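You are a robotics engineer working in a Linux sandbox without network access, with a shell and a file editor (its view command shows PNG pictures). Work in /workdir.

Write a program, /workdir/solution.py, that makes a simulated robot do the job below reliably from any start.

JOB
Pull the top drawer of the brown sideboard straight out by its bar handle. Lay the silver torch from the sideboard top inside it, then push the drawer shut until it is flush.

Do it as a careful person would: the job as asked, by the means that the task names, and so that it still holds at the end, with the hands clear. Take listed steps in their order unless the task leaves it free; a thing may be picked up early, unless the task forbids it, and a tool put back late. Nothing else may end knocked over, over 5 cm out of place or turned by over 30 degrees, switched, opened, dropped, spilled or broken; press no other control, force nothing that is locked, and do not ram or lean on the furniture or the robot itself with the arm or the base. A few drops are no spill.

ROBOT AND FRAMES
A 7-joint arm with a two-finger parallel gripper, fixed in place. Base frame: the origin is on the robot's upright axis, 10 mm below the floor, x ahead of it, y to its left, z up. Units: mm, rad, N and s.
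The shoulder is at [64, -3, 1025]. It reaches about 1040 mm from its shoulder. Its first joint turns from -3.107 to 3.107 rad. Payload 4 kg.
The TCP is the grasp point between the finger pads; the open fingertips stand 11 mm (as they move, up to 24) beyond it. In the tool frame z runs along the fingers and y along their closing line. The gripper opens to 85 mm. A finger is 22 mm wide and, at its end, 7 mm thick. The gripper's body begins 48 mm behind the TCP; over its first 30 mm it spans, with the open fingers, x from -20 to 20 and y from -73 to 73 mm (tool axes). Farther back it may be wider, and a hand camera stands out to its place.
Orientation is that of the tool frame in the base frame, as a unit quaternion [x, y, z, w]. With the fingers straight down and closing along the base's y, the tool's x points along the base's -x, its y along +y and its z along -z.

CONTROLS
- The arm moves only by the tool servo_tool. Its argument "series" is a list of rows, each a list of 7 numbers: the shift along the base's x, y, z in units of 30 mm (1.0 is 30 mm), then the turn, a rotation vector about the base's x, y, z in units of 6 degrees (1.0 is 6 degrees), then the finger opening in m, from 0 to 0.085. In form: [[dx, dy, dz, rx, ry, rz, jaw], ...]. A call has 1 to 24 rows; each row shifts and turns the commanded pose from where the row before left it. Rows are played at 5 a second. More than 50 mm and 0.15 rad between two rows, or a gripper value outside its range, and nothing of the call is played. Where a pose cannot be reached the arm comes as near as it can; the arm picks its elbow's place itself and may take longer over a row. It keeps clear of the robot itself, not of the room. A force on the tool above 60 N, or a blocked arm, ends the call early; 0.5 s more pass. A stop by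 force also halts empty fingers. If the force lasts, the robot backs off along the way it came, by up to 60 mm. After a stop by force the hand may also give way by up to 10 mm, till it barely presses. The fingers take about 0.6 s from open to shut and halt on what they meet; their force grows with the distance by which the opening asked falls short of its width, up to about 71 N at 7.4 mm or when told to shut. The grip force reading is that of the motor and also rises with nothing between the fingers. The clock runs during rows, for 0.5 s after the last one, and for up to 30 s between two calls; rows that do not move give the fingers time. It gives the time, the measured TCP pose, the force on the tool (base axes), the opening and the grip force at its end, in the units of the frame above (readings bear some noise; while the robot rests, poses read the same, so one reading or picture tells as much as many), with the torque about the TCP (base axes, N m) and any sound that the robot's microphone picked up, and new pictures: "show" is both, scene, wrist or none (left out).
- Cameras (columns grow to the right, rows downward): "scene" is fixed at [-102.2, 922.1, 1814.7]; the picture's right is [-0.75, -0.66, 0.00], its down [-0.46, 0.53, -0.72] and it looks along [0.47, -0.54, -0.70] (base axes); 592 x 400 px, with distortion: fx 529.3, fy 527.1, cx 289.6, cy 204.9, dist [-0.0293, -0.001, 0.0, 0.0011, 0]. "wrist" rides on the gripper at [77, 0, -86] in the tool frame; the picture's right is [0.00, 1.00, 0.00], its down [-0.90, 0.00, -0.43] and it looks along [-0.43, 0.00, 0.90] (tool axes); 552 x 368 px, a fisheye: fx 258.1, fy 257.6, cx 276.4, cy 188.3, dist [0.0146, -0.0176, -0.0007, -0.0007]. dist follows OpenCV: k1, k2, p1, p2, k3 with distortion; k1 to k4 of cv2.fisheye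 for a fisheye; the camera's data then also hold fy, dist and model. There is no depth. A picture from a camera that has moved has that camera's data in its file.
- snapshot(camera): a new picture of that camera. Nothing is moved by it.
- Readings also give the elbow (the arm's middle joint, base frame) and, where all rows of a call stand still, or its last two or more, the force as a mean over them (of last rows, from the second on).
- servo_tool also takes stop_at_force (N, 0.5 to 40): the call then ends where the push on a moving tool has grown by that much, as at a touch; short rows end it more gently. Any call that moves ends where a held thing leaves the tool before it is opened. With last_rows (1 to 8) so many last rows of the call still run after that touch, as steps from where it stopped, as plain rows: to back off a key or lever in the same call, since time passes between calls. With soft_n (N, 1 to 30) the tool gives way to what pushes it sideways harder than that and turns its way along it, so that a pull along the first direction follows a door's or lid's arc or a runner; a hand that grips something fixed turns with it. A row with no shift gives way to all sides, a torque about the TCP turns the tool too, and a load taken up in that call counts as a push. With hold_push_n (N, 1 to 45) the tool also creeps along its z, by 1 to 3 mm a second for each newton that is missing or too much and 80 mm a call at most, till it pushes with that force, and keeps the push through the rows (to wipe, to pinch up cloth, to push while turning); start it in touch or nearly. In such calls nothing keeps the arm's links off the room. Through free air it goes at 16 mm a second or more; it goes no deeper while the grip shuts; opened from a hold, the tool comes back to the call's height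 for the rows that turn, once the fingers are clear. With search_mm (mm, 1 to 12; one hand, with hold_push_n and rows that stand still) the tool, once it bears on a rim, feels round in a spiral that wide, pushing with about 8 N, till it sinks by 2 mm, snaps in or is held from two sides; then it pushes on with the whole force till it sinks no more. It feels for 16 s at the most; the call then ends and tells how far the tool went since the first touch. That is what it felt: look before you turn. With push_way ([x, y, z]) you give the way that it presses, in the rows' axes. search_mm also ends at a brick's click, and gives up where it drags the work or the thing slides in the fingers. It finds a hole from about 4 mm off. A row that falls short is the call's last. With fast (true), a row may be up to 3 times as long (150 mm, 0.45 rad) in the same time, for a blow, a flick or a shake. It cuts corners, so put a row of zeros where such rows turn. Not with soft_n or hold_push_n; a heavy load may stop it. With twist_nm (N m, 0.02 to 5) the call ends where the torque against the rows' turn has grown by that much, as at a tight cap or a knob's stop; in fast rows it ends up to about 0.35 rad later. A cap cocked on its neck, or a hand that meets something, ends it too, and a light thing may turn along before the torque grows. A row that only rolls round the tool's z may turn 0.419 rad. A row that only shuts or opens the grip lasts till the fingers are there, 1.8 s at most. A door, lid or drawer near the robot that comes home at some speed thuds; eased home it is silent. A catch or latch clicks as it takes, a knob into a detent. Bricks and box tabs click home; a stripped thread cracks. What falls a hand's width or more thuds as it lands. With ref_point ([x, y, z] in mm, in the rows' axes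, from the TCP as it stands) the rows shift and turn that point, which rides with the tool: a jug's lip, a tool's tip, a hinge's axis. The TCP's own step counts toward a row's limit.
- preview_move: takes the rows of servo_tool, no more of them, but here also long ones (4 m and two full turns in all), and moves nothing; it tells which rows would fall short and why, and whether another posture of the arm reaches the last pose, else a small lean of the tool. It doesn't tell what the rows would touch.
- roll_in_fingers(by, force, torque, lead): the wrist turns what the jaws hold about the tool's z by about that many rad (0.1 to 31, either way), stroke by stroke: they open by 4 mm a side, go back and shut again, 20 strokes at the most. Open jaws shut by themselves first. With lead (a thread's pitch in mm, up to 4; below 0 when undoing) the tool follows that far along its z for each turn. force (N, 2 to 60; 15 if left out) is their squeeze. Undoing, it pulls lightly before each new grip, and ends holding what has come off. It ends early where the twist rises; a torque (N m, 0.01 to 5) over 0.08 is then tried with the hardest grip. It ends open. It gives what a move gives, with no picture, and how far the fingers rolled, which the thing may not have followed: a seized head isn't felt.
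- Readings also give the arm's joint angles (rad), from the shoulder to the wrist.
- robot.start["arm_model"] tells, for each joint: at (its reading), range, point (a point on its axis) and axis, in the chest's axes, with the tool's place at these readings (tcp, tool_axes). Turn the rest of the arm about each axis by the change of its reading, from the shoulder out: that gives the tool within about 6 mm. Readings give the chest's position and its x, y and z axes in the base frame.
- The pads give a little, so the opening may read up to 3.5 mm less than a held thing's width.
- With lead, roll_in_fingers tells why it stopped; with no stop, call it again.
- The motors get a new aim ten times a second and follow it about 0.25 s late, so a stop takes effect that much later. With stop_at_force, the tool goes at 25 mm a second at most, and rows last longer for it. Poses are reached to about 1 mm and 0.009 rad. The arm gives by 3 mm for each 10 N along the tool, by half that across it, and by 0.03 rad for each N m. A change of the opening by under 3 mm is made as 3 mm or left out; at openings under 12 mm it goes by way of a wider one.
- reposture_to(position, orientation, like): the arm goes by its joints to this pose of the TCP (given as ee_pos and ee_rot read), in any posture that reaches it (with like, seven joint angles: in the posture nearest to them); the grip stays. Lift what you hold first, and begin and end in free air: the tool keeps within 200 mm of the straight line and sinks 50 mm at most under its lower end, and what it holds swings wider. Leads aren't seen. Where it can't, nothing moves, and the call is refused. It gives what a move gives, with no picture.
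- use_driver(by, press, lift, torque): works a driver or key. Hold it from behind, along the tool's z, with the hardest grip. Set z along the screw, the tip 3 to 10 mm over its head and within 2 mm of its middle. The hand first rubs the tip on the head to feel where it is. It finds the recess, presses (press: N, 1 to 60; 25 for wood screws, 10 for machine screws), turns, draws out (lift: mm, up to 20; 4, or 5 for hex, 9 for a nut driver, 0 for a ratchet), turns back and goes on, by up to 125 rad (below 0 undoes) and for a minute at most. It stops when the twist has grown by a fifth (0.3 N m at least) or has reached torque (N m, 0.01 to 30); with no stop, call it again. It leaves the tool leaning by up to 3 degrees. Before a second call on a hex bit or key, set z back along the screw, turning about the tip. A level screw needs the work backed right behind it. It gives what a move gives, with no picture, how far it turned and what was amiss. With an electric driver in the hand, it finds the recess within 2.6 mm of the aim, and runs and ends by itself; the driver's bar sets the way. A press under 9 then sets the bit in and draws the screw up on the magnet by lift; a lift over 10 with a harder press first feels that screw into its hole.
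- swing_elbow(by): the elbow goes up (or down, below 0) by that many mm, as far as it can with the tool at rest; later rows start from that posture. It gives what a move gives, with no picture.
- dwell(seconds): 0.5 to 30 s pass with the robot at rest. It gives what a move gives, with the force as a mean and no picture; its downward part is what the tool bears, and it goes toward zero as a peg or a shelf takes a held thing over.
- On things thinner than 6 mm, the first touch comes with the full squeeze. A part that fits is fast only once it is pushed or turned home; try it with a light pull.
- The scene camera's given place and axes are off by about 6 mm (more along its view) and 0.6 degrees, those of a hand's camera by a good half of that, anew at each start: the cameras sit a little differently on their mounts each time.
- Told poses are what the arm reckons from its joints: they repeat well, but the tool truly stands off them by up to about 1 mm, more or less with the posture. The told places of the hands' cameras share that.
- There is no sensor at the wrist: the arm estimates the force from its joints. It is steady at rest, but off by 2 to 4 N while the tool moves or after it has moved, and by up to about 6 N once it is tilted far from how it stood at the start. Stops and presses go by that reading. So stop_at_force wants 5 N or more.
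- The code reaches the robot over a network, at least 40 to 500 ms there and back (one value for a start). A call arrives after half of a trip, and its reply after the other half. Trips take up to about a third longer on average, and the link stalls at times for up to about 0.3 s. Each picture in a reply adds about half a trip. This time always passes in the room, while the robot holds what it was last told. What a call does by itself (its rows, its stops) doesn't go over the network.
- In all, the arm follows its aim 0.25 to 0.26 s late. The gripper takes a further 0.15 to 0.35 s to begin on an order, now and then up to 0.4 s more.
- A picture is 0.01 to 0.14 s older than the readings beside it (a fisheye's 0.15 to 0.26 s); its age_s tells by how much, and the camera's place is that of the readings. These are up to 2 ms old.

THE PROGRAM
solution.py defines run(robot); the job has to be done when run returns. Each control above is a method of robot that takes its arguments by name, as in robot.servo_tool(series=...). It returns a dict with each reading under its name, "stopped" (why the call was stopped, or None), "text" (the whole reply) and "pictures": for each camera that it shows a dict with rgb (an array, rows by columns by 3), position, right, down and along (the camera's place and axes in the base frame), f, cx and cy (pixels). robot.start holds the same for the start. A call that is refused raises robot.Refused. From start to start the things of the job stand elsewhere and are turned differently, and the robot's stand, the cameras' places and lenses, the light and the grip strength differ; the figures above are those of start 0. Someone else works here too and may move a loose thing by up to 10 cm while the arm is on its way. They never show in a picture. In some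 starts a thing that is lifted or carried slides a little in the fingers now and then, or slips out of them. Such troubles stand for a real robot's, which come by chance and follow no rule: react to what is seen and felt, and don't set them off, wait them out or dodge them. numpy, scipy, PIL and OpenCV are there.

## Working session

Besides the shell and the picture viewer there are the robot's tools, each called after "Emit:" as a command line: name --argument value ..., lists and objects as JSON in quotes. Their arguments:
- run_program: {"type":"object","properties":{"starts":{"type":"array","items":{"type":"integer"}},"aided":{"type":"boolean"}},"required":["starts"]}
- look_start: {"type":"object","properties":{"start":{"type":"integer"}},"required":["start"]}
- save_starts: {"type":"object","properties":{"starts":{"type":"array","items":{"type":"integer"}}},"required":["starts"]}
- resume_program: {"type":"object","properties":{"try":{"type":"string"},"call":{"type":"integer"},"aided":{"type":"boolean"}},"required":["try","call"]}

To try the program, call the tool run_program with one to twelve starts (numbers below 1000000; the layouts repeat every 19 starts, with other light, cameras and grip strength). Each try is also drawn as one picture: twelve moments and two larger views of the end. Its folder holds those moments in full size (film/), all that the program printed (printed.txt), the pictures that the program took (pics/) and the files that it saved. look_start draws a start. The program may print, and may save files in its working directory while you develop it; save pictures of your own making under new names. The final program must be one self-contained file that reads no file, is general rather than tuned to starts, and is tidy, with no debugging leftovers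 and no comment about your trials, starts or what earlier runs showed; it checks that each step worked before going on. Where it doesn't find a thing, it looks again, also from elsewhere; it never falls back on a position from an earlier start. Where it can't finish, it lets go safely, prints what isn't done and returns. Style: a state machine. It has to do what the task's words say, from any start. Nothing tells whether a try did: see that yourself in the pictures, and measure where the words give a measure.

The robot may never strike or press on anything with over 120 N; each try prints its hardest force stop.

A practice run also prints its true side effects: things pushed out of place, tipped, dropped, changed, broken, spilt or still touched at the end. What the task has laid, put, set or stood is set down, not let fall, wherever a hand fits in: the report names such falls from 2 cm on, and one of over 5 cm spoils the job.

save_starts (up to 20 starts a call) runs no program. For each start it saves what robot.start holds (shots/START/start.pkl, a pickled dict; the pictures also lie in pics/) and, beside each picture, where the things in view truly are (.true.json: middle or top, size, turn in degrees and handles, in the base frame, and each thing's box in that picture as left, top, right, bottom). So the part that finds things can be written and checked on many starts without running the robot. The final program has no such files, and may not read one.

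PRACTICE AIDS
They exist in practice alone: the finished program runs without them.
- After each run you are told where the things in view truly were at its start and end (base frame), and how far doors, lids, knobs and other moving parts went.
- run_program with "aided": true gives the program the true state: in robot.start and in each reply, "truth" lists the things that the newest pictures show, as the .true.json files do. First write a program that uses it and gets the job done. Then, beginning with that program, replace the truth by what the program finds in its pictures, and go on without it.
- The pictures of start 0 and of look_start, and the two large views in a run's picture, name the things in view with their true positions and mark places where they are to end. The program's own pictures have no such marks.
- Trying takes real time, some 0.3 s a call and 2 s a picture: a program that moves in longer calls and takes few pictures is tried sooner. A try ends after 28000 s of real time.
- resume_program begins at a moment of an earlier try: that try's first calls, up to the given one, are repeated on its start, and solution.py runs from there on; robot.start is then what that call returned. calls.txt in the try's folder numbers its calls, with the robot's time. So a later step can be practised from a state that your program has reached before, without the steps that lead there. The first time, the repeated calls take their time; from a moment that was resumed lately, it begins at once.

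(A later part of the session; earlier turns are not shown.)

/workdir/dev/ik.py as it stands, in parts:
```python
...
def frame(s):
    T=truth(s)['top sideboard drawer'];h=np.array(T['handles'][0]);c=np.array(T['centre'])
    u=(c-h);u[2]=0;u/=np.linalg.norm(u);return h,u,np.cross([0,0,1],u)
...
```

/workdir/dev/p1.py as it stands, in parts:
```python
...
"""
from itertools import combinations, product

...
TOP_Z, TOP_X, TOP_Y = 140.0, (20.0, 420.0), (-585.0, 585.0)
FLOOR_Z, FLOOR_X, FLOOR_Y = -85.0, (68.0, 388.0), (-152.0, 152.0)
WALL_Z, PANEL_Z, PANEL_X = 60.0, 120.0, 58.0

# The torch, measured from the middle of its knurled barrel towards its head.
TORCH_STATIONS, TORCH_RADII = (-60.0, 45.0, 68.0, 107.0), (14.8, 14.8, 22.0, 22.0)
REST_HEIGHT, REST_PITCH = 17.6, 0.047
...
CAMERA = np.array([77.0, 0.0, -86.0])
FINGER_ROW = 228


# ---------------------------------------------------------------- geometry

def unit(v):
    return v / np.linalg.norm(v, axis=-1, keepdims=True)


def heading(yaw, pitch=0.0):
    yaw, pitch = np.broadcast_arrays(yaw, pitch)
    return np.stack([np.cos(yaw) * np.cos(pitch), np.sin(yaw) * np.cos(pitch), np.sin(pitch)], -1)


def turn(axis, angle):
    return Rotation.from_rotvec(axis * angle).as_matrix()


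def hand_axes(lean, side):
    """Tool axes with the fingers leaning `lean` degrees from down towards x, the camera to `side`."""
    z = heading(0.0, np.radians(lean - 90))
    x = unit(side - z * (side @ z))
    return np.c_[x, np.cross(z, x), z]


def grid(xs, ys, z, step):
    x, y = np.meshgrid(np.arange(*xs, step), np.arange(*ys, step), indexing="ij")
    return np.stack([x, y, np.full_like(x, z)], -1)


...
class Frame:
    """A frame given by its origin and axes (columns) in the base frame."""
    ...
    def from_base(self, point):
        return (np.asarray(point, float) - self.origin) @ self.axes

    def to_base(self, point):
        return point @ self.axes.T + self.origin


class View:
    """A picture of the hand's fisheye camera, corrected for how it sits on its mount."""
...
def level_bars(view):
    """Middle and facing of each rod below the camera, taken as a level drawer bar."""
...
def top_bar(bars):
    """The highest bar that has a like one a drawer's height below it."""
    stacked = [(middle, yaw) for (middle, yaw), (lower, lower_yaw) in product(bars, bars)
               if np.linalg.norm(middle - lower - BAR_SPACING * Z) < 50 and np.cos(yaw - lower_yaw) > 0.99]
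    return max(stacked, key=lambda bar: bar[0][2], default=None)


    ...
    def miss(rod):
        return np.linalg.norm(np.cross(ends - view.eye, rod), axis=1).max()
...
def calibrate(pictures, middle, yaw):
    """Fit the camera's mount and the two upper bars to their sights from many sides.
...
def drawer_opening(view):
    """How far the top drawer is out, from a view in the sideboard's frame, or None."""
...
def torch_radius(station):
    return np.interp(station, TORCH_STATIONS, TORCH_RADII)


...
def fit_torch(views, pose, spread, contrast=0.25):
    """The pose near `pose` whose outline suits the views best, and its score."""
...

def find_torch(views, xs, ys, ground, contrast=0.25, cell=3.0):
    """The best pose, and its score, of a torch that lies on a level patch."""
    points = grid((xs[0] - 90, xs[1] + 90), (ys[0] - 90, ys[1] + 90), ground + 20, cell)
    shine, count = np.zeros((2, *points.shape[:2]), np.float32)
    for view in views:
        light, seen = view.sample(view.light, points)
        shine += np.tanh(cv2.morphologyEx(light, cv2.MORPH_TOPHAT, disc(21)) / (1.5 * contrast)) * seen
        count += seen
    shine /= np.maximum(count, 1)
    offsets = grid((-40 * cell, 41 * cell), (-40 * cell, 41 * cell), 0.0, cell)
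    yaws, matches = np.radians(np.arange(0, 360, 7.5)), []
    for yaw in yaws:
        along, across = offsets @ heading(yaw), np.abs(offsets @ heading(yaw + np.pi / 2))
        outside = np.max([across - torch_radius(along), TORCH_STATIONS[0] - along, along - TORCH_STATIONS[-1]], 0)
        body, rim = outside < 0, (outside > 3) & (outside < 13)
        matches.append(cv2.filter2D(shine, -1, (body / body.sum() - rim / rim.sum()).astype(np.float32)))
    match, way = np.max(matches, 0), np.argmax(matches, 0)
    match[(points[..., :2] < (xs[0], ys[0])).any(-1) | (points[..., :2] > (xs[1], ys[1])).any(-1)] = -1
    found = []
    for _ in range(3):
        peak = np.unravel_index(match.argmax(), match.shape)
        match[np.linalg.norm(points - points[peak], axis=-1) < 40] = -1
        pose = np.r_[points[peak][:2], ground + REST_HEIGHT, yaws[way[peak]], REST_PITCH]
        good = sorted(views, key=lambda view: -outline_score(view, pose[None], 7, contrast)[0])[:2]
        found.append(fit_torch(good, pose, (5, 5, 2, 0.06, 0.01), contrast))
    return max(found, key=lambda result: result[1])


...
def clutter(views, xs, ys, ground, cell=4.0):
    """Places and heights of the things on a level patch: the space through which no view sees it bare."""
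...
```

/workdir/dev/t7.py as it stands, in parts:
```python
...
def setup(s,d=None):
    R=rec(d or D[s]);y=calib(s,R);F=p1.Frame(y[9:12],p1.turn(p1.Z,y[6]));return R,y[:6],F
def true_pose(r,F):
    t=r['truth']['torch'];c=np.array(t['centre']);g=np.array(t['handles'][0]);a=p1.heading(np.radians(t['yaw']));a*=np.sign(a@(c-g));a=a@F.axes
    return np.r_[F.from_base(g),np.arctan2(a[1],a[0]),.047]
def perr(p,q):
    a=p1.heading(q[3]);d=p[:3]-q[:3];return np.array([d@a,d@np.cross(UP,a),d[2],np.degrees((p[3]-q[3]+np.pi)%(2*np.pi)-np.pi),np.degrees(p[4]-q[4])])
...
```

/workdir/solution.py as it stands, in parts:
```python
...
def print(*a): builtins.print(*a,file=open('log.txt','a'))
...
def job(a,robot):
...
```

```bash
cd /workdir/dev && python3 - <<'E'
s=open('p1.py').read()
s=s.replace("from itertools import combinations, product","from collections import Counter\nfrom itertools import product")
s=s.replace('''WALL_Z, PANEL_Z, PANEL_X = 60.0, 120.0, 58.0
''','''WALL_Z, PANEL_Z, PANEL_X = 60.0, 120.0, 58.0
PULL_TO, OPEN_ENOUGH, FLUSH = 295.0, 275.0, 2.0
''').replace('''FINGER_ROW = 228
''','''FINGER_ROW = 228
SHOULDER, WRIST_BACK, WRIST_REACH, TWIST_LIMIT = np.array([60.0, 0.0, 1025.0]), 310.0, 715.0, 2.2
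WIDE_JAW, BAR_JAW, TORCH_JAW, RELEASE_JAW = 85.0, 40.0, 52.0, 42.0
LOOKOUT_POSTURE = [1.3, 0.4, 0.0, 1.6, 0.8, 0.9, -0.5]
''')
s+='''

# ---------------------------------------------------------------- planning

def fingertip(jaw):
    """How far the fingertips stand beyond the TCP at this opening."""
    return np.sqrt(57.15 ** 2 - (jaw / 2 - 5) ** 2) - 32.1


def hand_balls(jaw):
    """Balls (x, y, z, radius) in the tool frame that cover the hand at this opening."""
    link = 38 + 0.18 * jaw
    half = [(x, jaw / 2 + 3.5, fingertip(jaw) - back, 5) for x in (-7, 7) for back in (4, 18)]
    half += [(0, jaw / 2 + 8, -22, 15), (0, link, -52, 20), (0, link, -72, 20), (60, 28, -150, 28)]
    middle = [(84, 0, -95, 27), (-47, 0, -97, 24)] + [(0, 0, z, 42) for z in (-100, -145, -200, -255, -310)]
    return np.r_[half, np.array(half) * (1, -1, 1, 1), middle]


def torch_balls(pose):
    stations = np.array([-50.0, -30, -10, 10, 30, 50, 70, 92])
    return np.c_[pose[:3] + np.outer(stations, heading(*pose[3:])), torch_radius(stations) + 3]


def columns(places, heights):
    """Points that fill upright columns of these heights over these places."""
    heights = np.broadcast_to(heights, len(places))
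    levels = np.arange(0.0, heights.max(initial=0) + 1, 8.0)
    return np.concatenate([places[heights >= level] + level * Z for level in levels])


def fence(start, end, bottom, top):
    count = int(np.hypot(*np.subtract(end, start)) / 8) + 2
    return columns(np.linspace((*start, bottom), (*end, bottom), count), top - bottom)


def clearance(obstacles, balls, positions, axes):
    """The least room left round the balls, up to 40 mm, with the tool at each of these positions."""
    centres = np.atleast_2d(positions)[:, None] + balls[:, :3] @ axes.T
    distances = obstacles.query(centres, distance_upper_bound=100)[0]
    return np.minimum((distances - balls[:, 3]).min(1), 40)


def wrist_strain(frame, position, axes):
    """How far the wrist is beyond its reach at this pose, and the hand's twist against the arm."""
    wrist = frame.to_base(position - WRIST_BACK * axes[:, 2]) - SHOULDER
    side = frame.axes @ axes[:, 0]
    return np.linalg.norm(wrist) - WRIST_REACH, np.arctan2(np.cross(wrist, side)[2], wrist[:2] @ side[:2])


def grasp_pose(torch, way):
    """The tool's pose for a grasp of this way, and how far the shut pads then reach past the torch's axis."""
    facing, roll, pitch, station = way
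    along = heading(torch[3])
    axes = turn(along, roll) @ np.c_[facing * along, np.cross(facing * along, Z), -Z] @ turn(Y, pitch)
    lowest = max(np.abs(axes[2]) @ (11, jaw / 2 + 7, fingertip(jaw)) for jaw in (30, TORCH_JAW))
    depth = (lowest + 3.5 - REST_HEIGHT - station * REST_PITCH) / -axes[2, 2]
    point = torch[:3] + station * heading(*torch[3:])
    return point - depth * axes[:, 2], axes, fingertip(30) - depth


def plan_grasp(frame, torch, obstacles, hover):
    """The way to grasp (camera's side, roll, pitch, place on the barrel) that is safest and in reach."""
    balls = hand_balls(TORCH_JAW)
    balls[:, 3] += 0.14 * np.clip(-balls[:, 2], 0, 100)

    def cost(way):
        facing, roll, pitch, station = way
        position, axes, hold = grasp_pose(torch, way)
        path = position - np.outer(np.linspace(0, hover, 4), axes[:, 2])
        (beyond, twist), (beyond_above, _) = (wrist_strain(frame, point, axes) for point in path[[0, -1]])
        room = clearance(obstacles, balls, path, axes).min()
        wants = (roll / 0.3, pitch / 0.35, station / 15, facing < 0, max(14 - room, 0) / 5, max(8 - hold, 0) / 2,
                 max(beyond, 0) / 3, max(beyond_above, 0) / 15, 30 * (abs(twist) > TWIST_LIMIT))
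        return np.sum(np.square(wants))

    return min(product((1, -1), np.radians(range(-28, 29, 4)), np.radians(range(-36, 37, 6)), (0, -12, -24)), key=cost)


def plan_laying(frame, held, position, axes, obstacles, opening):
    """The tool's pose that lays the held torch level on the drawer's floor with the most room, and that room."""
    along = unit(heading(*held[3:]) * (1, 0, 1))
    in_tool = np.c_[along, Y, np.cross(along, Y)]
    now = axes @ along
    balls = np.r_[hand_balls(RELEASE_JAW), torch_balls(held)]
    spots = grid((FLOOR_X[0] - opening + 30, TOP_X[0] - 30), (FLOOR_Y[0] + 30, FLOOR_Y[1] - 29),
                 FLOOR_Z + REST_HEIGHT, 7.0).reshape(-1, 3)
    twist, options = wrist_strain(frame, position, axes)[1], []
    for swing in np.radians(range(-130, 131, 10)):
        yaw = np.arctan2(now[1], now[0]) + swing
        lying, closing = heading(yaw, REST_PITCH), -along[0] / abs(along[0]) * heading(yaw + np.pi / 2)
        goal = np.c_[lying, closing, np.cross(lying, closing)] @ in_tool.T
        places = spots - goal @ held[:3]
        goal_twist = wrist_strain(frame, places.mean(0), goal)[1]
        if abs(goal_twist) < TWIST_LIMIT and abs(goal_twist - twist) < np.pi:
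            room = clearance(obstacles, balls, places, goal)
            options.append((room.max() - 2 * abs(swing), places[room.argmax()], goal, room.max()))
    return max(options, key=lambda option: option[0])[1:]


# ---------------------------------------------------------------- the arm

class Trouble(Exception):
    """The job can't go on."""


class Arm:
    """The robot, moved and read in a working frame."""

    def __init__(self, robot):
        self.robot, self.reading = robot, robot.start
        self.frame, self.mount, self.jaw = Frame(), np.zeros(6), WIDE_JAW

    @property
    def tool(self):
        return Frame(self.reading["ee_pos"], Rotation.from_quat(self.reading["ee_rot"]).as_matrix())

    @property
    def position(self):
        return self.frame.from_base(self.reading["ee_pos"])

    @property
    def axes(self):
        return self.frame.axes.T @ self.tool.axes

    def holds(self, width):
        return self.jaw == 0 and abs(self.reading["finger_gap"] - width) < 4.5

    def shift(self, offset, rotation=np.zeros(3), step=40.0, **options):
        """Shift and turn the tool in even rows.  Returns False if that was stopped."""
        count = int(max(1, np.ceil(np.linalg.norm(offset) / step), np.ceil(np.linalg.norm(rotation) / 0.12)))
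        row = np.r_[self.frame.axes @ offset / 30, np.degrees(self.frame.axes @ rotation) / 6] / count
        for done in range(0, count, 24):
            series = [[*row.tolist(), self.jaw / 1000]] * min(24, count - done)
            self.reading = self.robot.servo_tool(series=series, **options)
            if self.reading["stopped"]:
                return False
        return True

    def move(self, position, axes, step=40.0, **options):
        """Go straight to a pose and make up what is left over.  Returns whether the tool is there."""
        for _ in range(2):
            rotation = Rotation.from_matrix(axes @ self.axes.T).as_rotvec()
            if np.linalg.norm(position - self.position) < 2 and np.linalg.norm(rotation) < 0.015:
                break
            if not self.shift(position - self.position, rotation, step, **options):
                return False
        return np.linalg.norm(position - self.position) < 6

    def reposture(self, position, axes, like):
        orientation = Rotation.from_matrix(self.frame.axes @ axes).as_quat().tolist()
        self.reading = self.robot.reposture_to(position=self.frame.to_base(position).tolist(),
                                               orientation=orientation, like=like)

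    def grip(self, jaw, **options):
        self.jaw = jaw
        self.shift(np.zeros(3), **options)

    def picture(self):
        self.shift(np.zeros(3), show="wrist")
        return self.reading["pictures"]["wrist"]

    def look(self, frame=None):
        return View(self.picture(), self.mount, frame or self.frame)

    def look_down(self, x, y, height, lean=25):
        """A view with the camera at this height over the sideboard's top."""
        axes = hand_axes(lean, X)
        self.jaw = WIDE_JAW
        self.move(np.array([x, y, TOP_Z + height]) - axes @ CAMERA, axes)
        return self.look()


# ---------------------------------------------------------------- the job

class Job:
    """The state machine.  Each state does one step, checks it and returns the next state."""

    MOST_VISITS = 7
    HOVER = 150.0
    CARRY_Z = TOP_Z + 170.0

    def __init__(self, robot):
        self.arm, self.visits = Arm(robot), Counter()
        self.to_do = ["open the top drawer", "lay the torch in it", "push it shut"]
        self.pictures = [robot.start["pictures"]["wrist"]]
        self.opening = 0.0
        self.empty_drawer, self.drawer_obstacles = [], None
        self.torch, self.top_obstacles, self.held = None, None, None

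    def run(self):
        state = self.find_drawer
        try:
            while state:
                self.visits[state] += 1
                if self.visits[state] > self.MOST_VISITS:
                    raise Trouble(f"too many tries to {state.__name__.replace('_', ' ')}")
                state = state()
            print("Done: the torch lies in the top drawer, which is shut.")
        except (Trouble, self.arm.robot.Refused) as trouble:
            self.let_go()
            print(f"Stopped ({trouble}). Not done: {', '.join(self.to_do)}.")

    def let_go(self):
        """Set down the torch if it is held, and take the hand off whatever it grips."""
        arm = self.arm
        if arm.holds(30):
            arm.shift((FLOOR_Z - arm.position[2]) * Z, step=4, stop_at_force=14)
        if arm.jaw == 0:
            arm.grip(RELEASE_JAW)
            arm.shift(-90 * arm.axes[:, 2], step=15)

    # ---- opening the drawer

    def find_drawer(self):
        """Look for the stack of bars from high lookouts near the robot."""
        arm, bars = self.arm, []
        arm.move(np.array([min(arm.position[0], 330), arm.position[1], 1100]), arm.axes)
        arm.reposture(np.array([280.0, 480, 1000]), hand_axes(35, Y), LOOKOUT_POSTURE)
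        for bearing, height, lean in ((0, 1000, 35), (0, 900, 50), (-25, 1000, 40), (-50, 1050, 40), (25, 1000, 40)):
            swing = turn(Z, np.radians(bearing))
            arm.move(swing @ (280.0, 480, height), swing @ hand_axes(lean, Y))
            self.pictures.append(arm.picture())
            bars += level_bars(View(self.pictures[-1]))
            bar = top_bar(bars)
            if bar:
                arm.frame = Frame(bar[0], turn(Z, bar[1]))
                return self.measure_bar
        raise Trouble("the sideboard's drawers were not found")

    def measure_bar(self):
        """Fix the bar's place, and the camera's, from closer views."""
        arm = self.arm
        for position, lean, side in (((-200, 0, 170), 45, X), ((-220, 0, 130), 60, Y), ((-130, -30, 20), 80, Y),
                                     ((-75, 0, 45), 60, Y)):
            arm.move(np.array(position, float), hand_axes(lean, side))
            self.pictures.append(arm.picture())
        fit = calibrate(self.pictures, arm.frame.origin, np.arctan2(arm.frame.axes[1, 0], arm.frame.axes[0, 0]))
        if fit is None:
            arm.move(np.array([-220.0, 0, 300]), hand_axes(45, Y))
            arm.frame = Frame()
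            return self.find_drawer
        arm.mount, (top, below), yaw = fit
        ajar = (below - top) @ heading(yaw)
        self.opening = ajar if ajar > 5 else 0.0
        arm.frame = Frame(top + self.opening * heading(yaw), turn(Z, yaw))
        return self.pull_drawer

    def measure_opening(self):
        """Stand off from the bar and see how far the drawer is out."""
        arm, axes = self.arm, hand_axes(60, Y)
        for back, rise in ((70, 0), (110, 0), (90, 70), (60, 200)):
            arm.move(-self.opening * X - back * axes[:, 2] + rise * Z, axes)
            opening = drawer_opening(arm.look())
            if opening is not None:
                self.opening = opening
                return
        raise Trouble("the drawer's bar was lost from sight")

    def take_bar(self, lean):
        """Grip the bar's middle.  Returns where the TCP will be with the drawer shut, or None on a miss."""
        arm, axes = self.arm, hand_axes(lean, Y)
        arm.jaw = BAR_JAW if lean > 55 else 30.0
        arm.move(-self.opening * X - 45 * axes[:, 2], axes)
        arm.move(-self.opening * X - 2 * axes[:, 2], axes, step=10, stop_at_force=10)
        arm.grip(0, soft_n=4)
        return arm.position[0] + self.opening if arm.holds(12) else None

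    def slide_drawer(self, goal, step):
        """Move the gripped bar along the runners till the TCP is at `goal`, giving way sideways."""
        for _ in range(5):
            left = goal - self.arm.position[0]
            if abs(left) < 8 or not self.arm.holds(12):
                return
            self.arm.shift(left * X, step=step, soft_n=8)

    def leave_bar(self, shut_x):
        arm = self.arm
        if shut_x is not None:
            self.opening = float(np.clip(shut_x - arm.position[0], 0, PULL_TO))
        arm.grip(BAR_JAW)
        arm.shift(-60 * arm.axes[:, 2], step=30)
        self.measure_opening()

    def pull_drawer(self):
        """Pull the drawer straight out; after a slip the fingers come down more steeply on the bar."""
        shut_x = self.take_bar(60 if self.visits[self.pull_drawer] == 1 else 46)
        if shut_x is not None:
            self.arm.shift(-min(30, PULL_TO - self.opening) * X, step=5, soft_n=8)
            self.slide_drawer(shut_x - PULL_TO, 12)
        self.leave_bar(shut_x)
        if self.opening < OPEN_ENOUGH:
            return self.pull_drawer
        self.to_do.pop(0)
        self.arm.move(self.above_bar(), hand_axes(45, Y))
        return self.look_inside

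    def above_bar(self):
        return np.array([-self.opening - 60, 0, PANEL_Z + 135])

    def drawer_views(self):
        return [self.arm.look_down(-130, y, 260) for y in (80, -80)]

    def drawer_floor(self):
        return (FLOOR_X[0] - self.opening + 12, TOP_X[0] + 20), (FLOOR_Y[0] + 12, FLOOR_Y[1] - 12)

    def look_inside(self):
        """Note the drawer's walls and what already lies in it."""
        self.empty_drawer = self.drawer_views()
        places, _ = clutter(self.empty_drawer, *self.drawer_floor(), FLOOR_Z)
        front, panel, (right, left) = FLOOR_X[0] - self.opening, PANEL_X - self.opening, FLOOR_Y
        self.drawer_obstacles = cKDTree(np.r_[
            columns(places, 24.0),
            fence((front, right), (TOP_X[0], right), FLOOR_Z, WALL_Z),
            fence((front, left), (TOP_X[0], left), FLOOR_Z, WALL_Z),
            fence((front, right), (front, left), FLOOR_Z, WALL_Z),
            fence((panel, right - 45), (panel, left + 45), WALL_Z, PANEL_Z),
            fence((TOP_X[0], -320), (TOP_X[0], 320), FLOOR_Z, TOP_Z)])
        return self.find_torch

    # ---- fetching the torch

    def find_torch(self):
        """Search the top from above, then map what stands round the torch."""
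        arm, views = self.arm, []
        for x, y, lean in ((-10, -220, 35), (-10, -500, 35), (140, -400, 25), (-10, 0, 35), (-10, 300, 35)):
            views.append(arm.look_down(x, y, 350, lean))
            if len(views) < 2:
                continue
            pose, score = locate_torch(views[-2:], TOP_X, TOP_Y, TOP_Z)
            if score < 0.5:
                continue
            above = arm.look_down(min(pose[0] - 30, 180), pose[1], 350)
            pose, score = fit_torch([above], pose, (5, 5, 1, 0.06, 0.01))
            if score > 0.6:
                self.map_top(pose, [*views, above])
                return self.grasp_torch
            views.clear()
        return self.check_drawer if self.held is not None else self.find_torch

    def map_top(self, torch, views):
        places, heights = clutter(views, (TOP_X[0] + 18, TOP_X[1] - 10), (TOP_Y[0] + 12, TOP_Y[1] - 12), TOP_Z)
        along, across = (places - torch[:3]) @ heading(torch[3]), (places - torch[:3]) @ heading(torch[3] + np.pi / 2)
        other = (np.abs(across) > torch_radius(along) + 18) | (np.abs(along - np.mean(TORCH_STATIONS[::3])) > 100)
        wall = fence((TOP_X[1], TOP_Y[0] - 150), (TOP_X[1], TOP_Y[1]), TOP_Z, TOP_Z + 400)
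        self.torch, self.top_obstacles = torch, cKDTree(np.r_[columns(places[other], heights[other]), wall])

    def grasp_torch(self):
        """Come down on the barrel in stages, checking each time that the torch is still there, and lift it."""
        arm = self.arm
        way = plan_grasp(arm.frame, self.torch, self.top_obstacles, self.HOVER)
        position, axes, _ = grasp_pose(self.torch, way)
        arm.jaw = TORCH_JAW
        for back, options in ((self.HOVER, {}), (65, dict(step=20)), (0, dict(step=5, stop_at_force=10))):
            arm.move(position - back * axes[:, 2], axes, **options)
            pose, score = fit_torch([arm.look()], self.torch, (4, 4, 1.2, 0.05, 0.01))
            if score < 0.55 or np.linalg.norm(pose[:3] - self.torch[:3]) > 12:
                return self.back_off()
            self.torch = pose
            position, axes, _ = grasp_pose(pose, way)
        if np.linalg.norm(position - arm.position) > 10:
            return self.back_off()
        arm.grip(0)
        if not arm.holds(30):
            return self.back_off()
        along = heading(*self.torch[3:]) @ arm.axes
        self.held = np.r_[(self.torch[:3] - arm.position) @ arm.axes * (1, 0, 1), np.pi * (along[0] < 0), np.arcsin(along[2])]
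        arm.shift(-self.HOVER * arm.axes[:, 2], step=15)
        return self.carry_torch if self.still_held() else self.back_off()

    def back_off(self):
        """Take the empty hand up and away, to look for the torch afresh."""
        arm = self.arm
        if arm.jaw == 0:
            arm.grip(TORCH_JAW)
        rise = max(self.CARRY_Z - arm.position[2], 0)
        arm.shift(rise * (arm.axes[:, 2] / arm.axes[2, 2] if arm.position[2] > TOP_Z else Z), step=25)
        arm.move(np.array([0, arm.position[1], self.CARRY_Z + 60]), arm.axes)
        return self.find_torch

    def still_held(self):
        """Feel that the torch is in the fingers, and see how it lies there now."""
        view = View(self.arm.picture(), self.arm.mount, self.arm.tool)
        if self.arm.reading["finger_gap"] < 20:
            return False
        pose, score = fit_torch([view], self.held, (7, 1.5, 3, 0.015, 0.12), 0.15)
        if score > 0.55:
            self.held = pose
        return True

    def laying_pose(self):
        arm = self.arm
        return plan_laying(arm.frame, self.held, arm.position, arm.axes, self.drawer_obstacles, self.opening)[:2]

    def carry_torch(self):
        """Carry the torch along the top's front strip, so that it is never over the open floor."""
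        arm = self.arm
        position, axes = self.laying_pose()
        y = arm.position[1]
        for x, y, leg_axes in ((70, y, arm.axes), (60, np.clip(y, -130, 130), axes), (*position[:2], axes)):
            arm.move(np.array([x, y, self.CARRY_Z]), leg_axes, step=25)
            if arm.reading["finger_gap"] < 20:
                return self.back_off()
        return self.lay_torch

    # ---- laying it in and shutting the drawer

    def lay_torch(self):
        """Lower the torch in stages till the floor bears it, and let go."""
        arm = self.arm
        for height in (self.CARRY_Z - FLOOR_Z - 110, 70):
            if not self.still_held():
                return self.back_off()
            position, axes = self.laying_pose()
            arm.move(np.r_[position[:2], arm.position[2]], axes, step=20)
            arm.move(position + height * Z, axes, step=20)
        if not self.still_held():
            return self.back_off()
        position, axes = self.laying_pose()
        arm.move(position + 35 * Z, axes, step=10)
        for force in (12, 22):
            arm.shift((position[2] - 25 - arm.position[2]) * Z, step=3, stop_at_force=force)
            if arm.position[2] < position[2] + 10:
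                arm.grip(RELEASE_JAW)
                arm.shift(30 * Z, step=10)
                arm.shift((self.CARRY_Z - 50 - arm.position[2]) * Z, step=30)
                return self.check_drawer
        arm.shift((self.CARRY_Z - arm.position[2]) * Z, step=20)
        return self.lay_torch

    def check_drawer(self):
        """See that the torch lies on the drawer's floor: it is what has appeared since the drawer was empty."""
        views = self.drawer_views()
        for view, empty in zip(views, self.empty_drawer):
            view.light = view.light - empty.light
        _, score = locate_torch(views, *self.drawer_floor(), FLOOR_Z, 0.15)
        if score < 0.45:
            return self.find_torch
        self.to_do.pop(0)
        self.arm.jaw = BAR_JAW
        self.arm.move(self.above_bar(), hand_axes(45, Y))
        self.measure_opening()
        return self.push_drawer

    def push_drawer(self):
        """Push the drawer in by its bar, ease it home against its stop and see that it is flush."""
        arm = self.arm
        shut_x = self.take_bar(60 if self.visits[self.push_drawer] == 1 else 46)
        if shut_x is not None:
            if self.opening > 35:
                self.slide_drawer(shut_x - 25, 12)
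            for force in (18, 28, 40):
                free = arm.shift((shut_x - arm.position[0] + 40) * X, step=3, stop_at_force=force)
                if not arm.holds(12) or not free and arm.position[0] > shut_x - 1.5:
                    break
        self.leave_bar(shut_x)
        if self.opening > FLUSH:
            return self.push_drawer
        self.to_do.pop(0)
        arm.move(np.array([-200.0, 0, 150]), hand_axes(60, Y))
        return None


def run(robot):
    Job(robot).run()
'''
s=s.replace("def find_torch(views, xs","def locate_torch(views, xs")
open('program.py','w').write(s)
E
cat > tail.py <<'E'


# ---- development recorder
import builtins, pickle, time, traceback
_LOG = []; _REC = []; _TAG = ['start']
np.set_printoptions(precision=2, suppress=True, linewidth=220)
def _log(*a): _LOG.append(' '.join(str(x) for x in a))
class _Spy:
    def __init__(s, robot): s.r = robot; s.start = robot.start; s.Refused = robot.Refused; s.n = 0; s.job = None
    def __getattr__(s, name):
        def call(**kw):
            r = getattr(s.r, name)(**kw); s.n += 1; arm = s.job.arm
            if 'ee_pos' in r:
                _log(f"  {s.n} {r['time_s']}s", name[:5], len(kw.get('series', [])), {k: v for k, v in kw.items() if k in ('stop_at_force', 'soft_n', 'show')}, arm.frame.from_base(r['ee_pos']).round(1), 'F', (np.array(r['ft_force']) @ arm.frame.axes).round(0), 'gap', r['finger_gap'], r['grip_force'], 'j7', r['joint angles'][6], (r['stopped'] or '')[:110], [l for l in r['text'].split('\n') if 'heard' in l] or '')
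            if r.get('pictures'):
                _REC.append(dict(tag=f'{s.n}', state=_TAG[0], pictures=r['pictures'], mount=arm.mount, origin=arm.frame.origin, axes=arm.frame.axes, held=s.job.held, torch=s.job.torch, opening=s.job.opening, truth=r.get('truth'), **{k: r.get(k) for k in ('ee_pos', 'ee_rot', 'finger_gap')}))
            return r
        return call
def _trace(name, show=lambda r: r):
    f = globals()[name]
    def g(*a, **k):
        t = time.process_time(); r = f(*a, **k); _log('    >', name, show(r), f'{time.process_time() - t:.1f}s'); return r
    globals()[name] = g
_trace('fit_torch', lambda r: (r[0], round(float(r[1]), 2))); _trace('locate_torch', lambda r: round(float(r[1]), 2)); _trace('drawer_opening'); _trace('calibrate', lambda r: r and (r[0][:3], np.degrees(r[0][3:]), r[1].ravel(), np.degrees(r[2])))
_trace('plan_grasp', lambda w: (w[0], np.degrees(w[1:3]), w[3])); _trace('plan_laying', lambda r: (r[0], r[1][:, 0], r[1][:, 2], round(float(r[2]), 1)))
def _state(name):
    f = getattr(Job, name)
    def g(self): _TAG[0] = name; _log('STATE', name); _PATH.append(name); return f(self)
    g.__name__ = name; setattr(Job, name, g)
_PATH = []
for _n in 'find_drawer measure_bar pull_drawer look_inside find_torch grasp_torch back_off carry_torch lay_torch check_drawer push_drawer'.split(): _state(_n)
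def run(robot):
    spy = _Spy(robot); job = Job(spy); spy.job = job
    try: job.run()
    except Exception: _log(traceback.format_exc()); print(traceback.format_exc()[-600:])
    print(' '.join(p[:2] + p[p.index('_'):][:2] for p in _PATH))
    open('log.txt', 'w').write('\n'.join(_LOG) + '\n'); pickle.dump(_REC, open('rec.pkl', 'wb'))
E
cat > build.sh <<'E'
#!/bin/sh
cd /workdir/dev
if [ "$1" = clean ]; then cp program.py ../solution.py; else cat program.py tail.py > ../solution.py; fi
python3 -c "import ast;ast.parse(open('/workdir/solution.py').read())"
E
chmod +x build.sh; ./build.sh
cat > t11.py <<'E'
import program as p,time,types
from t7 import *
import p1
for d,s in (('004_start0',0),('004_start1',1),('004_start7',7)):
    R,m,F=setup(s,d);g=get(R,'griptorch');q=true_pose(get(R,'hover2'),F)
    from scipy.spatial.transform import Rotation as Rot
    T=lambda r:p.Frame(r['ee_pos'],Rot.from_quat(r['ee_rot']).as_matrix())
    for t in('hover1','hover2','down','griptorch'):
        r=get(R,t)
        if r: a,b=p.fit_torch([p.View(r['pictures']['wrist'],m,F)],q,(4,4,1.2,.05,.01));print(d,t,perr(a,q),round(b,2))
    ax=F.axes.T@T(g).axes;al=p.heading(*q[3:])@ax;held=np.r_[(q[:3]-F.from_base(g['ee_pos']))@ax*(1,0,1),np.pi*(al[0]<0),np.arcsin(al[2])]
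    print('held',held[:3],np.degrees(held[3:]))
    for t in('griptorch','lift','lift2','carry','carry2','lower','touch'):
        r=get(R,t)
        if r: a,b=p.fit_torch([p.View(r['pictures']['wrist'],m,T(r))],held,(7,1.5,3,.015,.12),.15);print('   ',t,a[:3],np.degrees(a[3:]),round(b,2))
for s in range(19):
    R,m,F=setup(s);V={t:p.View(get(R,t)['pictures']['wrist'],m,F) for t in('top1','top2','top3','top4','drawer1','drawer2')}
    J=p.Job(types.SimpleNamespace(start=R[0]));J.arm.frame=F;J.opening=288;J.drawer_views=lambda:[V['drawer1'],V['drawer2']];J.look_inside()
    q,sc=p.locate_torch([V['top1'],V['top2']],p.TOP_X,p.TOP_Y,p.TOP_Z);J.map_top(q,[V['top1'],V['top2'],V['top4']]);t0=time.time()
    w=p.plan_grasp(F,q,J.top_obstacles,150);t1=time.time();pos,ax,hold=p.grasp_pose(q,w)
    al=p.heading(*q[3:])@ax;held=np.r_[(q[:3]-pos)@ax*(1,0,1),np.pi*(al[0]<0),np.arcsin(al[2])]
    P,A,room=p.plan_laying(F,held,pos,ax,J.drawer_obstacles,288)
    print(s,w[0],np.degrees(w[1:3]),w[3],'hold',round(hold,1),'room',p.clearance(J.top_obstacles,p.hand_balls(52),pos,ax),np.array(p.wrist_strain(F,pos,ax)),round(p.wrist_strain(F,pos-150*ax[:,2],ax)[0]),'| lay',P,A[:,0],A[:,2],round(room),round(t1-t0,1),round(time.time()-t1,1))
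E
python3 t11.py
```

```text
004_start0 hover1 [ 1.2 -0.5 -1.5  0.6 -0.1] 0.97
004_start0 hover2 [ 0.3  0.7 -2.2  0.4 -0.1] 0.94
004_start0 down [ 2.7 -2.4 -0.2  2.  -0.3] 0.83
004_start0 griptorch [ 2.5 -0.8 -1.   0.6 -0.3] 0.68
held [-0.   0.  13.7] [ 0.  10.9]
    griptorch [ 2.7  0.8 19.1] [ 0.1 18. ] 0.82
    lift [ 6.1 -3.2 11.9] [ 0.9 19.8] 0.71
    lift2 [ 6.7 -2.3 12. ] [-0.  17.2] 0.7
    carry [ 4.3 -0.3 16.9] [-0.7 13.6] 0.82
    carry2 [ 2.3 -0.4 21.1] [-0.3 16.8] 0.93
    lower [ 1.3 -0.   9.5] [ 0.4 12.1] 0.17
    touch [ 6.6  0.5 12.2] [ 0.3 11.5] 0.15
004_start1 hover1 [-0.5  4.4 -0.3 -0.1 -0.3] 0.97
004_start1 hover2 [ 2.3  2.6 -0.1  0.6 -0.1] 0.94
004_start1 down [1.6 2.8 0.  0.1 0. ] 1.0
004_start1 griptorch [ 1.4  3.4 -1.4  0.7  0. ] 0.97
held [ 0.2 -0.  14.2] [180.   -7.8]
    griptorch [-3.   1.6 15.9] [180.7 -13.2] 0.94
    lift [-5.7  3.1 19.3] [179.4  -9.8] 0.98
    lift2 [-0.7  1.4 15.2] [178.7  -6.3] 0.93
    carry [-2.8  1.4 17.8] [178.1  -9.4] 0.91
    carry2 [-3.   1.  16.8] [179.8 -12.1] 0.94
    lower [ 0.4  1.4 14.7] [179.9  -9.7] 0.97
    touch [-0.2  1.3 14.8] [180.   -8.4] 0.97
004_start7 hover1 [ 0.2  2.4 -1.1  0.8  0.1] 1.0
004_start7 hover2 [-0.2  2.3 -1.9  0.7 -0. ] 0.99
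004_start7 down [ 2.6  2.5 -0.5 -0.3 -0.2] 0.96
004_start7 griptorch [ 1.9  3.5  0.5 -1.4 -0.5] 0.83
held [-0.3  0.  15.1] [ 0.  -2.7]
    griptorch [ 0.4 -1.7 18.3] [-0.8 -0.8] 0.91
    lift [ 3.3 -5.5  5.3] [2.  8.9] 0.89
    lift2 [-1.3 -1.9 14.2] [-0.7  1.7] 0.8
    carry [ 2.5 -1.7 13.1] [-0.6  4. ] 0.87
    carry2 [ 1.2 -5.4  5. ] [0.8 6.2] 0.96
    lower [-19.5  -0.5   5.4] [ -0.2 -31.3] 0.25
    touch [-23.5   0.6   5.6] [ -0.5 -24.8] 0.35
0 1 [ 8. 12.] 0 hold 9.1 room [22.9] [-13.1  -0.2] -7 | lay [-115.6   51.2  -52.6] [0.8 0.6 0.2] [ 0.2  0.1 -1. ] 21 0.5 1.4
1 1 [20. -6.] 0 hold 5.0 room [34.1] [-1.9 -1.8] -22 | lay [-125.3   46.9  -48.3] [ 0.9  0.5 -0.1] [-0.1 -0.  -1. ] 29 0.7 0.8
2 1 [8. 6.] 0 hold 10.1 room [25.2] [-28.2  -0.2] -9 | lay [-114.4   59.4  -53.4] [0.9 0.4 0.1] [ 0.1  0.  -1. ] 25 0.4 1.3
3 1 [-8. -6.] 0 hold 10.1 room [40.] [-21.3   1.8] -4 | lay [-125.4   53.4  -53.4] [ 1.   0.2 -0.1] [-0.1 -0.  -1. ] 27 0.7 1.4
4 1 [8. 0.] 0 hold 11.1 room [27.6] [-42.4  -1.4] -21 | lay [-120.    60.   -54.4] [0.9 0.4 0. ] [ 0.  0. -1.] 28 0.7 0.9
5 1 [-16.   0.] -12 hold 7.7 room [18.4] [-13.6   1.5] -19 | lay [-130.3   46.8  -51.5] [0.9 0.5 0. ] [ 0.  0. -1.] 25 0.6 1.5
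6 1 [8. 6.] 0 hold 10.1 room [20.9] [-31.3  -0.1] -9 | lay [-114.4   59.3  -53.4] [0.9 0.4 0.1] [ 0.1  0.  -1. ] 25 0.6 1.3
7 1 [0. 0.] 0 hold 14.1 room [36.3] [-173.9    1.4] -122 | lay [-127.    53.   -57.3] [ 0.9  0.5 -0. ] [-0. -0. -1.] 28 0.5 1.6
8 1 [8. 6.] 0 hold 10.1 room [20.6] [-20.3  -0. ] 1 | lay [-114.4   59.3  -53.4] [0.9 0.4 0.1] [ 0.1  0.  -1. ] 25 0.7 1.4
9 1 [ 8. 18.] 0 hold 8.1 room [21.8] [-17.3  -0.2] -29 | lay [-110.1   50.1  -52.2] [0.8 0.5 0.3] [ 0.3  0.2 -0.9] 21 0.6 1.2
10 1 [-20.   0.] 0 hold 6.1 room [19.] [-43.1   1.8] -53 | lay [-120.    53.   -49.3] [ 0.9  0.4 -0. ] [-0. -0. -1.] 30 0.6 1.4
11 1 [4. 0.] 0 hold 12.6 room [34.3] [-29.1  -1.5] 1 | lay [-120.1   60.   -55.8] [1.  0.3 0. ] [ 0.  0. -1.] 27 0.6 0.8
12 1 [0. 0.] 0 hold 14.1 room [38.6] [-85.9  -1.7] -45 | lay [-120.    60.   -57.3] [ 0.9  0.3 -0. ] [-0. -0. -1.] 28 0.5 0.8
13 1 [  8. -24.] 0 hold 7.3 room [18.8] [-10.6  -1.6] -1 | lay [-147.7   46.3  -51.9] [ 0.  -0.9 -0.4] [-0.   0.4 -0.9] 8 0.6 0.9
14 1 [12.  0.] 0 hold 9.7 room [28.6] [-29.9  -1.5] -22 | lay [-120.   53.  -53.] [ 0.9  0.4 -0. ] [-0. -0. -1.] 30 0.6 0.9
15 1 [8. 6.] 0 hold 10.1 room [22.2] [-48.3  -0.2] -26 | lay [-114.4   59.4  -53.4] [0.9 0.4 0.1] [ 0.1  0.  -1. ] 25 0.5 1.3
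16 1 [ 8. 12.] 0 hold 9.1 room [21.5] [-12.8  -0.2] -10 | lay [-115.8   51.7  -52.6] [0.9 0.4 0.2] [ 0.2  0.1 -1. ] 21 0.7 1.3
17 1 [8. 6.] 0 hold 10.1 room [21.4] [-32.   -0.2] -9 | lay [-114.4   59.4  -53.4] [0.9 0.4 0.1] [ 0.1  0.  -1. ] 25 0.5 1.3
18 1 [8. 0.] 0 hold 11.1 room [24.] [-71.4  -0.1] -32 | lay [-120.    60.   -54.4] [1.  0.3 0. ] [ 0.  0. -1.] 26 0.5 1.3
```

```bash
cd /workdir/dev && ./build.sh && wc -l program.py ../solution.py && python3 -c "import program"
```

```text
  775 program.py
  812 ../solution.py
 1587 total
```

Emit:
run_program --starts '[0,1,13]'

```text
start 0: the program ran to its end; ended at 147 s after 74 calls; force stops 0; side effects: none; picture: runs/007_start0/film.png
truly, at the start (base frame, mm): top sideboard drawer middle [790.0, 440.0, 640.0], slid to 0.0 (shut 0.0, open 308.0); torch middle [841.0, 97.0, 832.0], turned -7.0 degrees; pen middle [718.0, 11.0, 815.0], turned -62.0 degrees; usb stick middle [712.0, 131.0, 814.0], turned -22.0 degrees
truly, at the end (base frame, mm): top sideboard drawer middle [790.0, 440.0, 640.0], slid to 0.0 (shut 0.0, open 308.0); tumbler middle [758.0, 321.0, 856.0], turned -92.0 degrees; water bottle middle [813.0, 460.0, 916.0], turned -92.0 degrees; usb stick middle [712.0, 131.0, 814.0], turned -22.0 degrees; lid middle [813.0, 460.0, 1020.0], turned -92.0 degrees
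truly, parts that move: top sideboard drawer slides from 0 (shut) to 308 (open) mm: 0 at the start, 0 to 295.3 on the way, 0 at the end; middle sideboard drawer slides from 0 (shut) to 308 (open) mm: 0 at the start, 0 to 0 on the way, 0 at the end; right sideboard door turns from 0 (shut) to 108 (open) degrees: 0 at the start, 0 to 0 on the way, 0 at the end; left sideboard door turns from 0 (shut) to 108 (open) degrees: 0 at the start, 0 to 0 on the way, 0 at the end
Done: the torch lies in the top drawer, which is shut.
fi_d me_b pu_d lo_i fi_t gr_t ca_t la_t ch_d pu_d

start 1: the program ran to its end; ended at 149 s after 75 calls; force stops 0; side effects: none; picture: runs/007_start1/film.png
truly, at the start (base frame, mm): top sideboard drawer middle [725.0, 574.0, 623.0], slid to 0.0 (shut 0.0, open 308.0); torch middle [861.0, 156.0, 814.0], turned -94.0 degrees
truly, at the end (base frame, mm): top sideboard drawer middle [725.0, 574.0, 623.0], slid to -0.0 (shut 0.0, open 308.0); tumbler middle [711.0, 451.0, 838.0], turned -84.0 degrees; water bottle middle [745.0, 596.0, 898.0], turned -84.0 degrees; lid middle [745.0, 596.0, 1002.0], turned -84.0 degrees
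truly, parts that move: top sideboard drawer slides from 0 (shut) to 308 (open) mm: 0 at the start, 0 to 293.3 on the way, -0 at the end; middle sideboard drawer slides from 0 (shut) to 308 (open) mm: 0 at the start, 0 to 0 on the way, 0 at the end; left sideboard door turns from 0 (shut) to 108 (open) degrees: 0 at the start, 0 to 0 on the way, 0 at the end
Done: the torch lies in the top drawer, which is shut.
fi_d me_b pu_d lo_i fi_t gr_t ca_t la_t ch_d pu_d

start 13: the program ran to its end; ended at 408 s after 190 calls; force stops 0; side effects: torch was dropped, not set down; torch was let fall 22 cm into its place; picture: runs/007_start13/film.png
truly, at the start (base frame, mm): top sideboard drawer middle [740.0, 495.0, 640.0], slid to 0.0 (shut 0.0, open 308.0); torch middle [817.0, 2.0, 832.0], turned -105.0 degrees; usb stick middle [691.0, 170.0, 814.0], turned -17.0 degrees; pen middle [708.0, 51.0, 814.0], turned -57.0 degrees; paper cup middle [776.0, 255.0, 866.0], turned -87.0 degrees; tumbler middle [719.0, 374.0, 855.0], turned -87.0 degrees
truly, at the end (base frame, mm): top sideboard drawer middle [448.0, 478.0, 640.0], slid to 291.9 (shut 0.0, open 308.0); torch middle [489.0, 424.0, 605.0], turned -94.0 degrees; top sideboard drawer inside top [506.0, 481.0, 585.0], turned -87.0 degrees; water bottle middle [760.0, 517.0, 916.0], turned -87.0 degrees; tumbler middle [719.0, 374.0, 855.0], turned -87.0 degrees; lid middle [760.0, 517.0, 1019.0], turned -87.0 degrees; coaster middle [506.0, 444.0, 588.0], turned -89.0 degrees; paper cup middle [776.0, 255.0, 866.0], turned -87.0 degrees; hand brush middle [781.0, 688.0, 848.0], turned -1.0 degrees; pencil middle [627.0, 471.0, 589.0], turned -88.0 degrees; usb stick middle [691.0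, 170.0, 814.0], turned -17.0 degrees; duster middle [939.0, 385.0, 855.0], turned -85.0 degrees
truly, parts that move: top sideboard drawer slides from 0 (shut) to 308 (open) mm: 0 at the start, 0 to 292 on the way, 291.9 at the end; middle sideboard drawer slides from 0 (shut) to 308 (open) mm: 0 at the start, 0 to 0 on the way, 0 at the end; left sideboard door turns from 0 (shut) to 108 (open) degrees: 0 at the start, 0 to 0 on the way, 0 at the end
Stopped (too many tries to lay torch). Not done: lay the torch in it, push it shut.
fi_d me_b pu_d lo_i fi_t gr_t ca_t la_t la_t la_t la_t la_t la_t la_t
```

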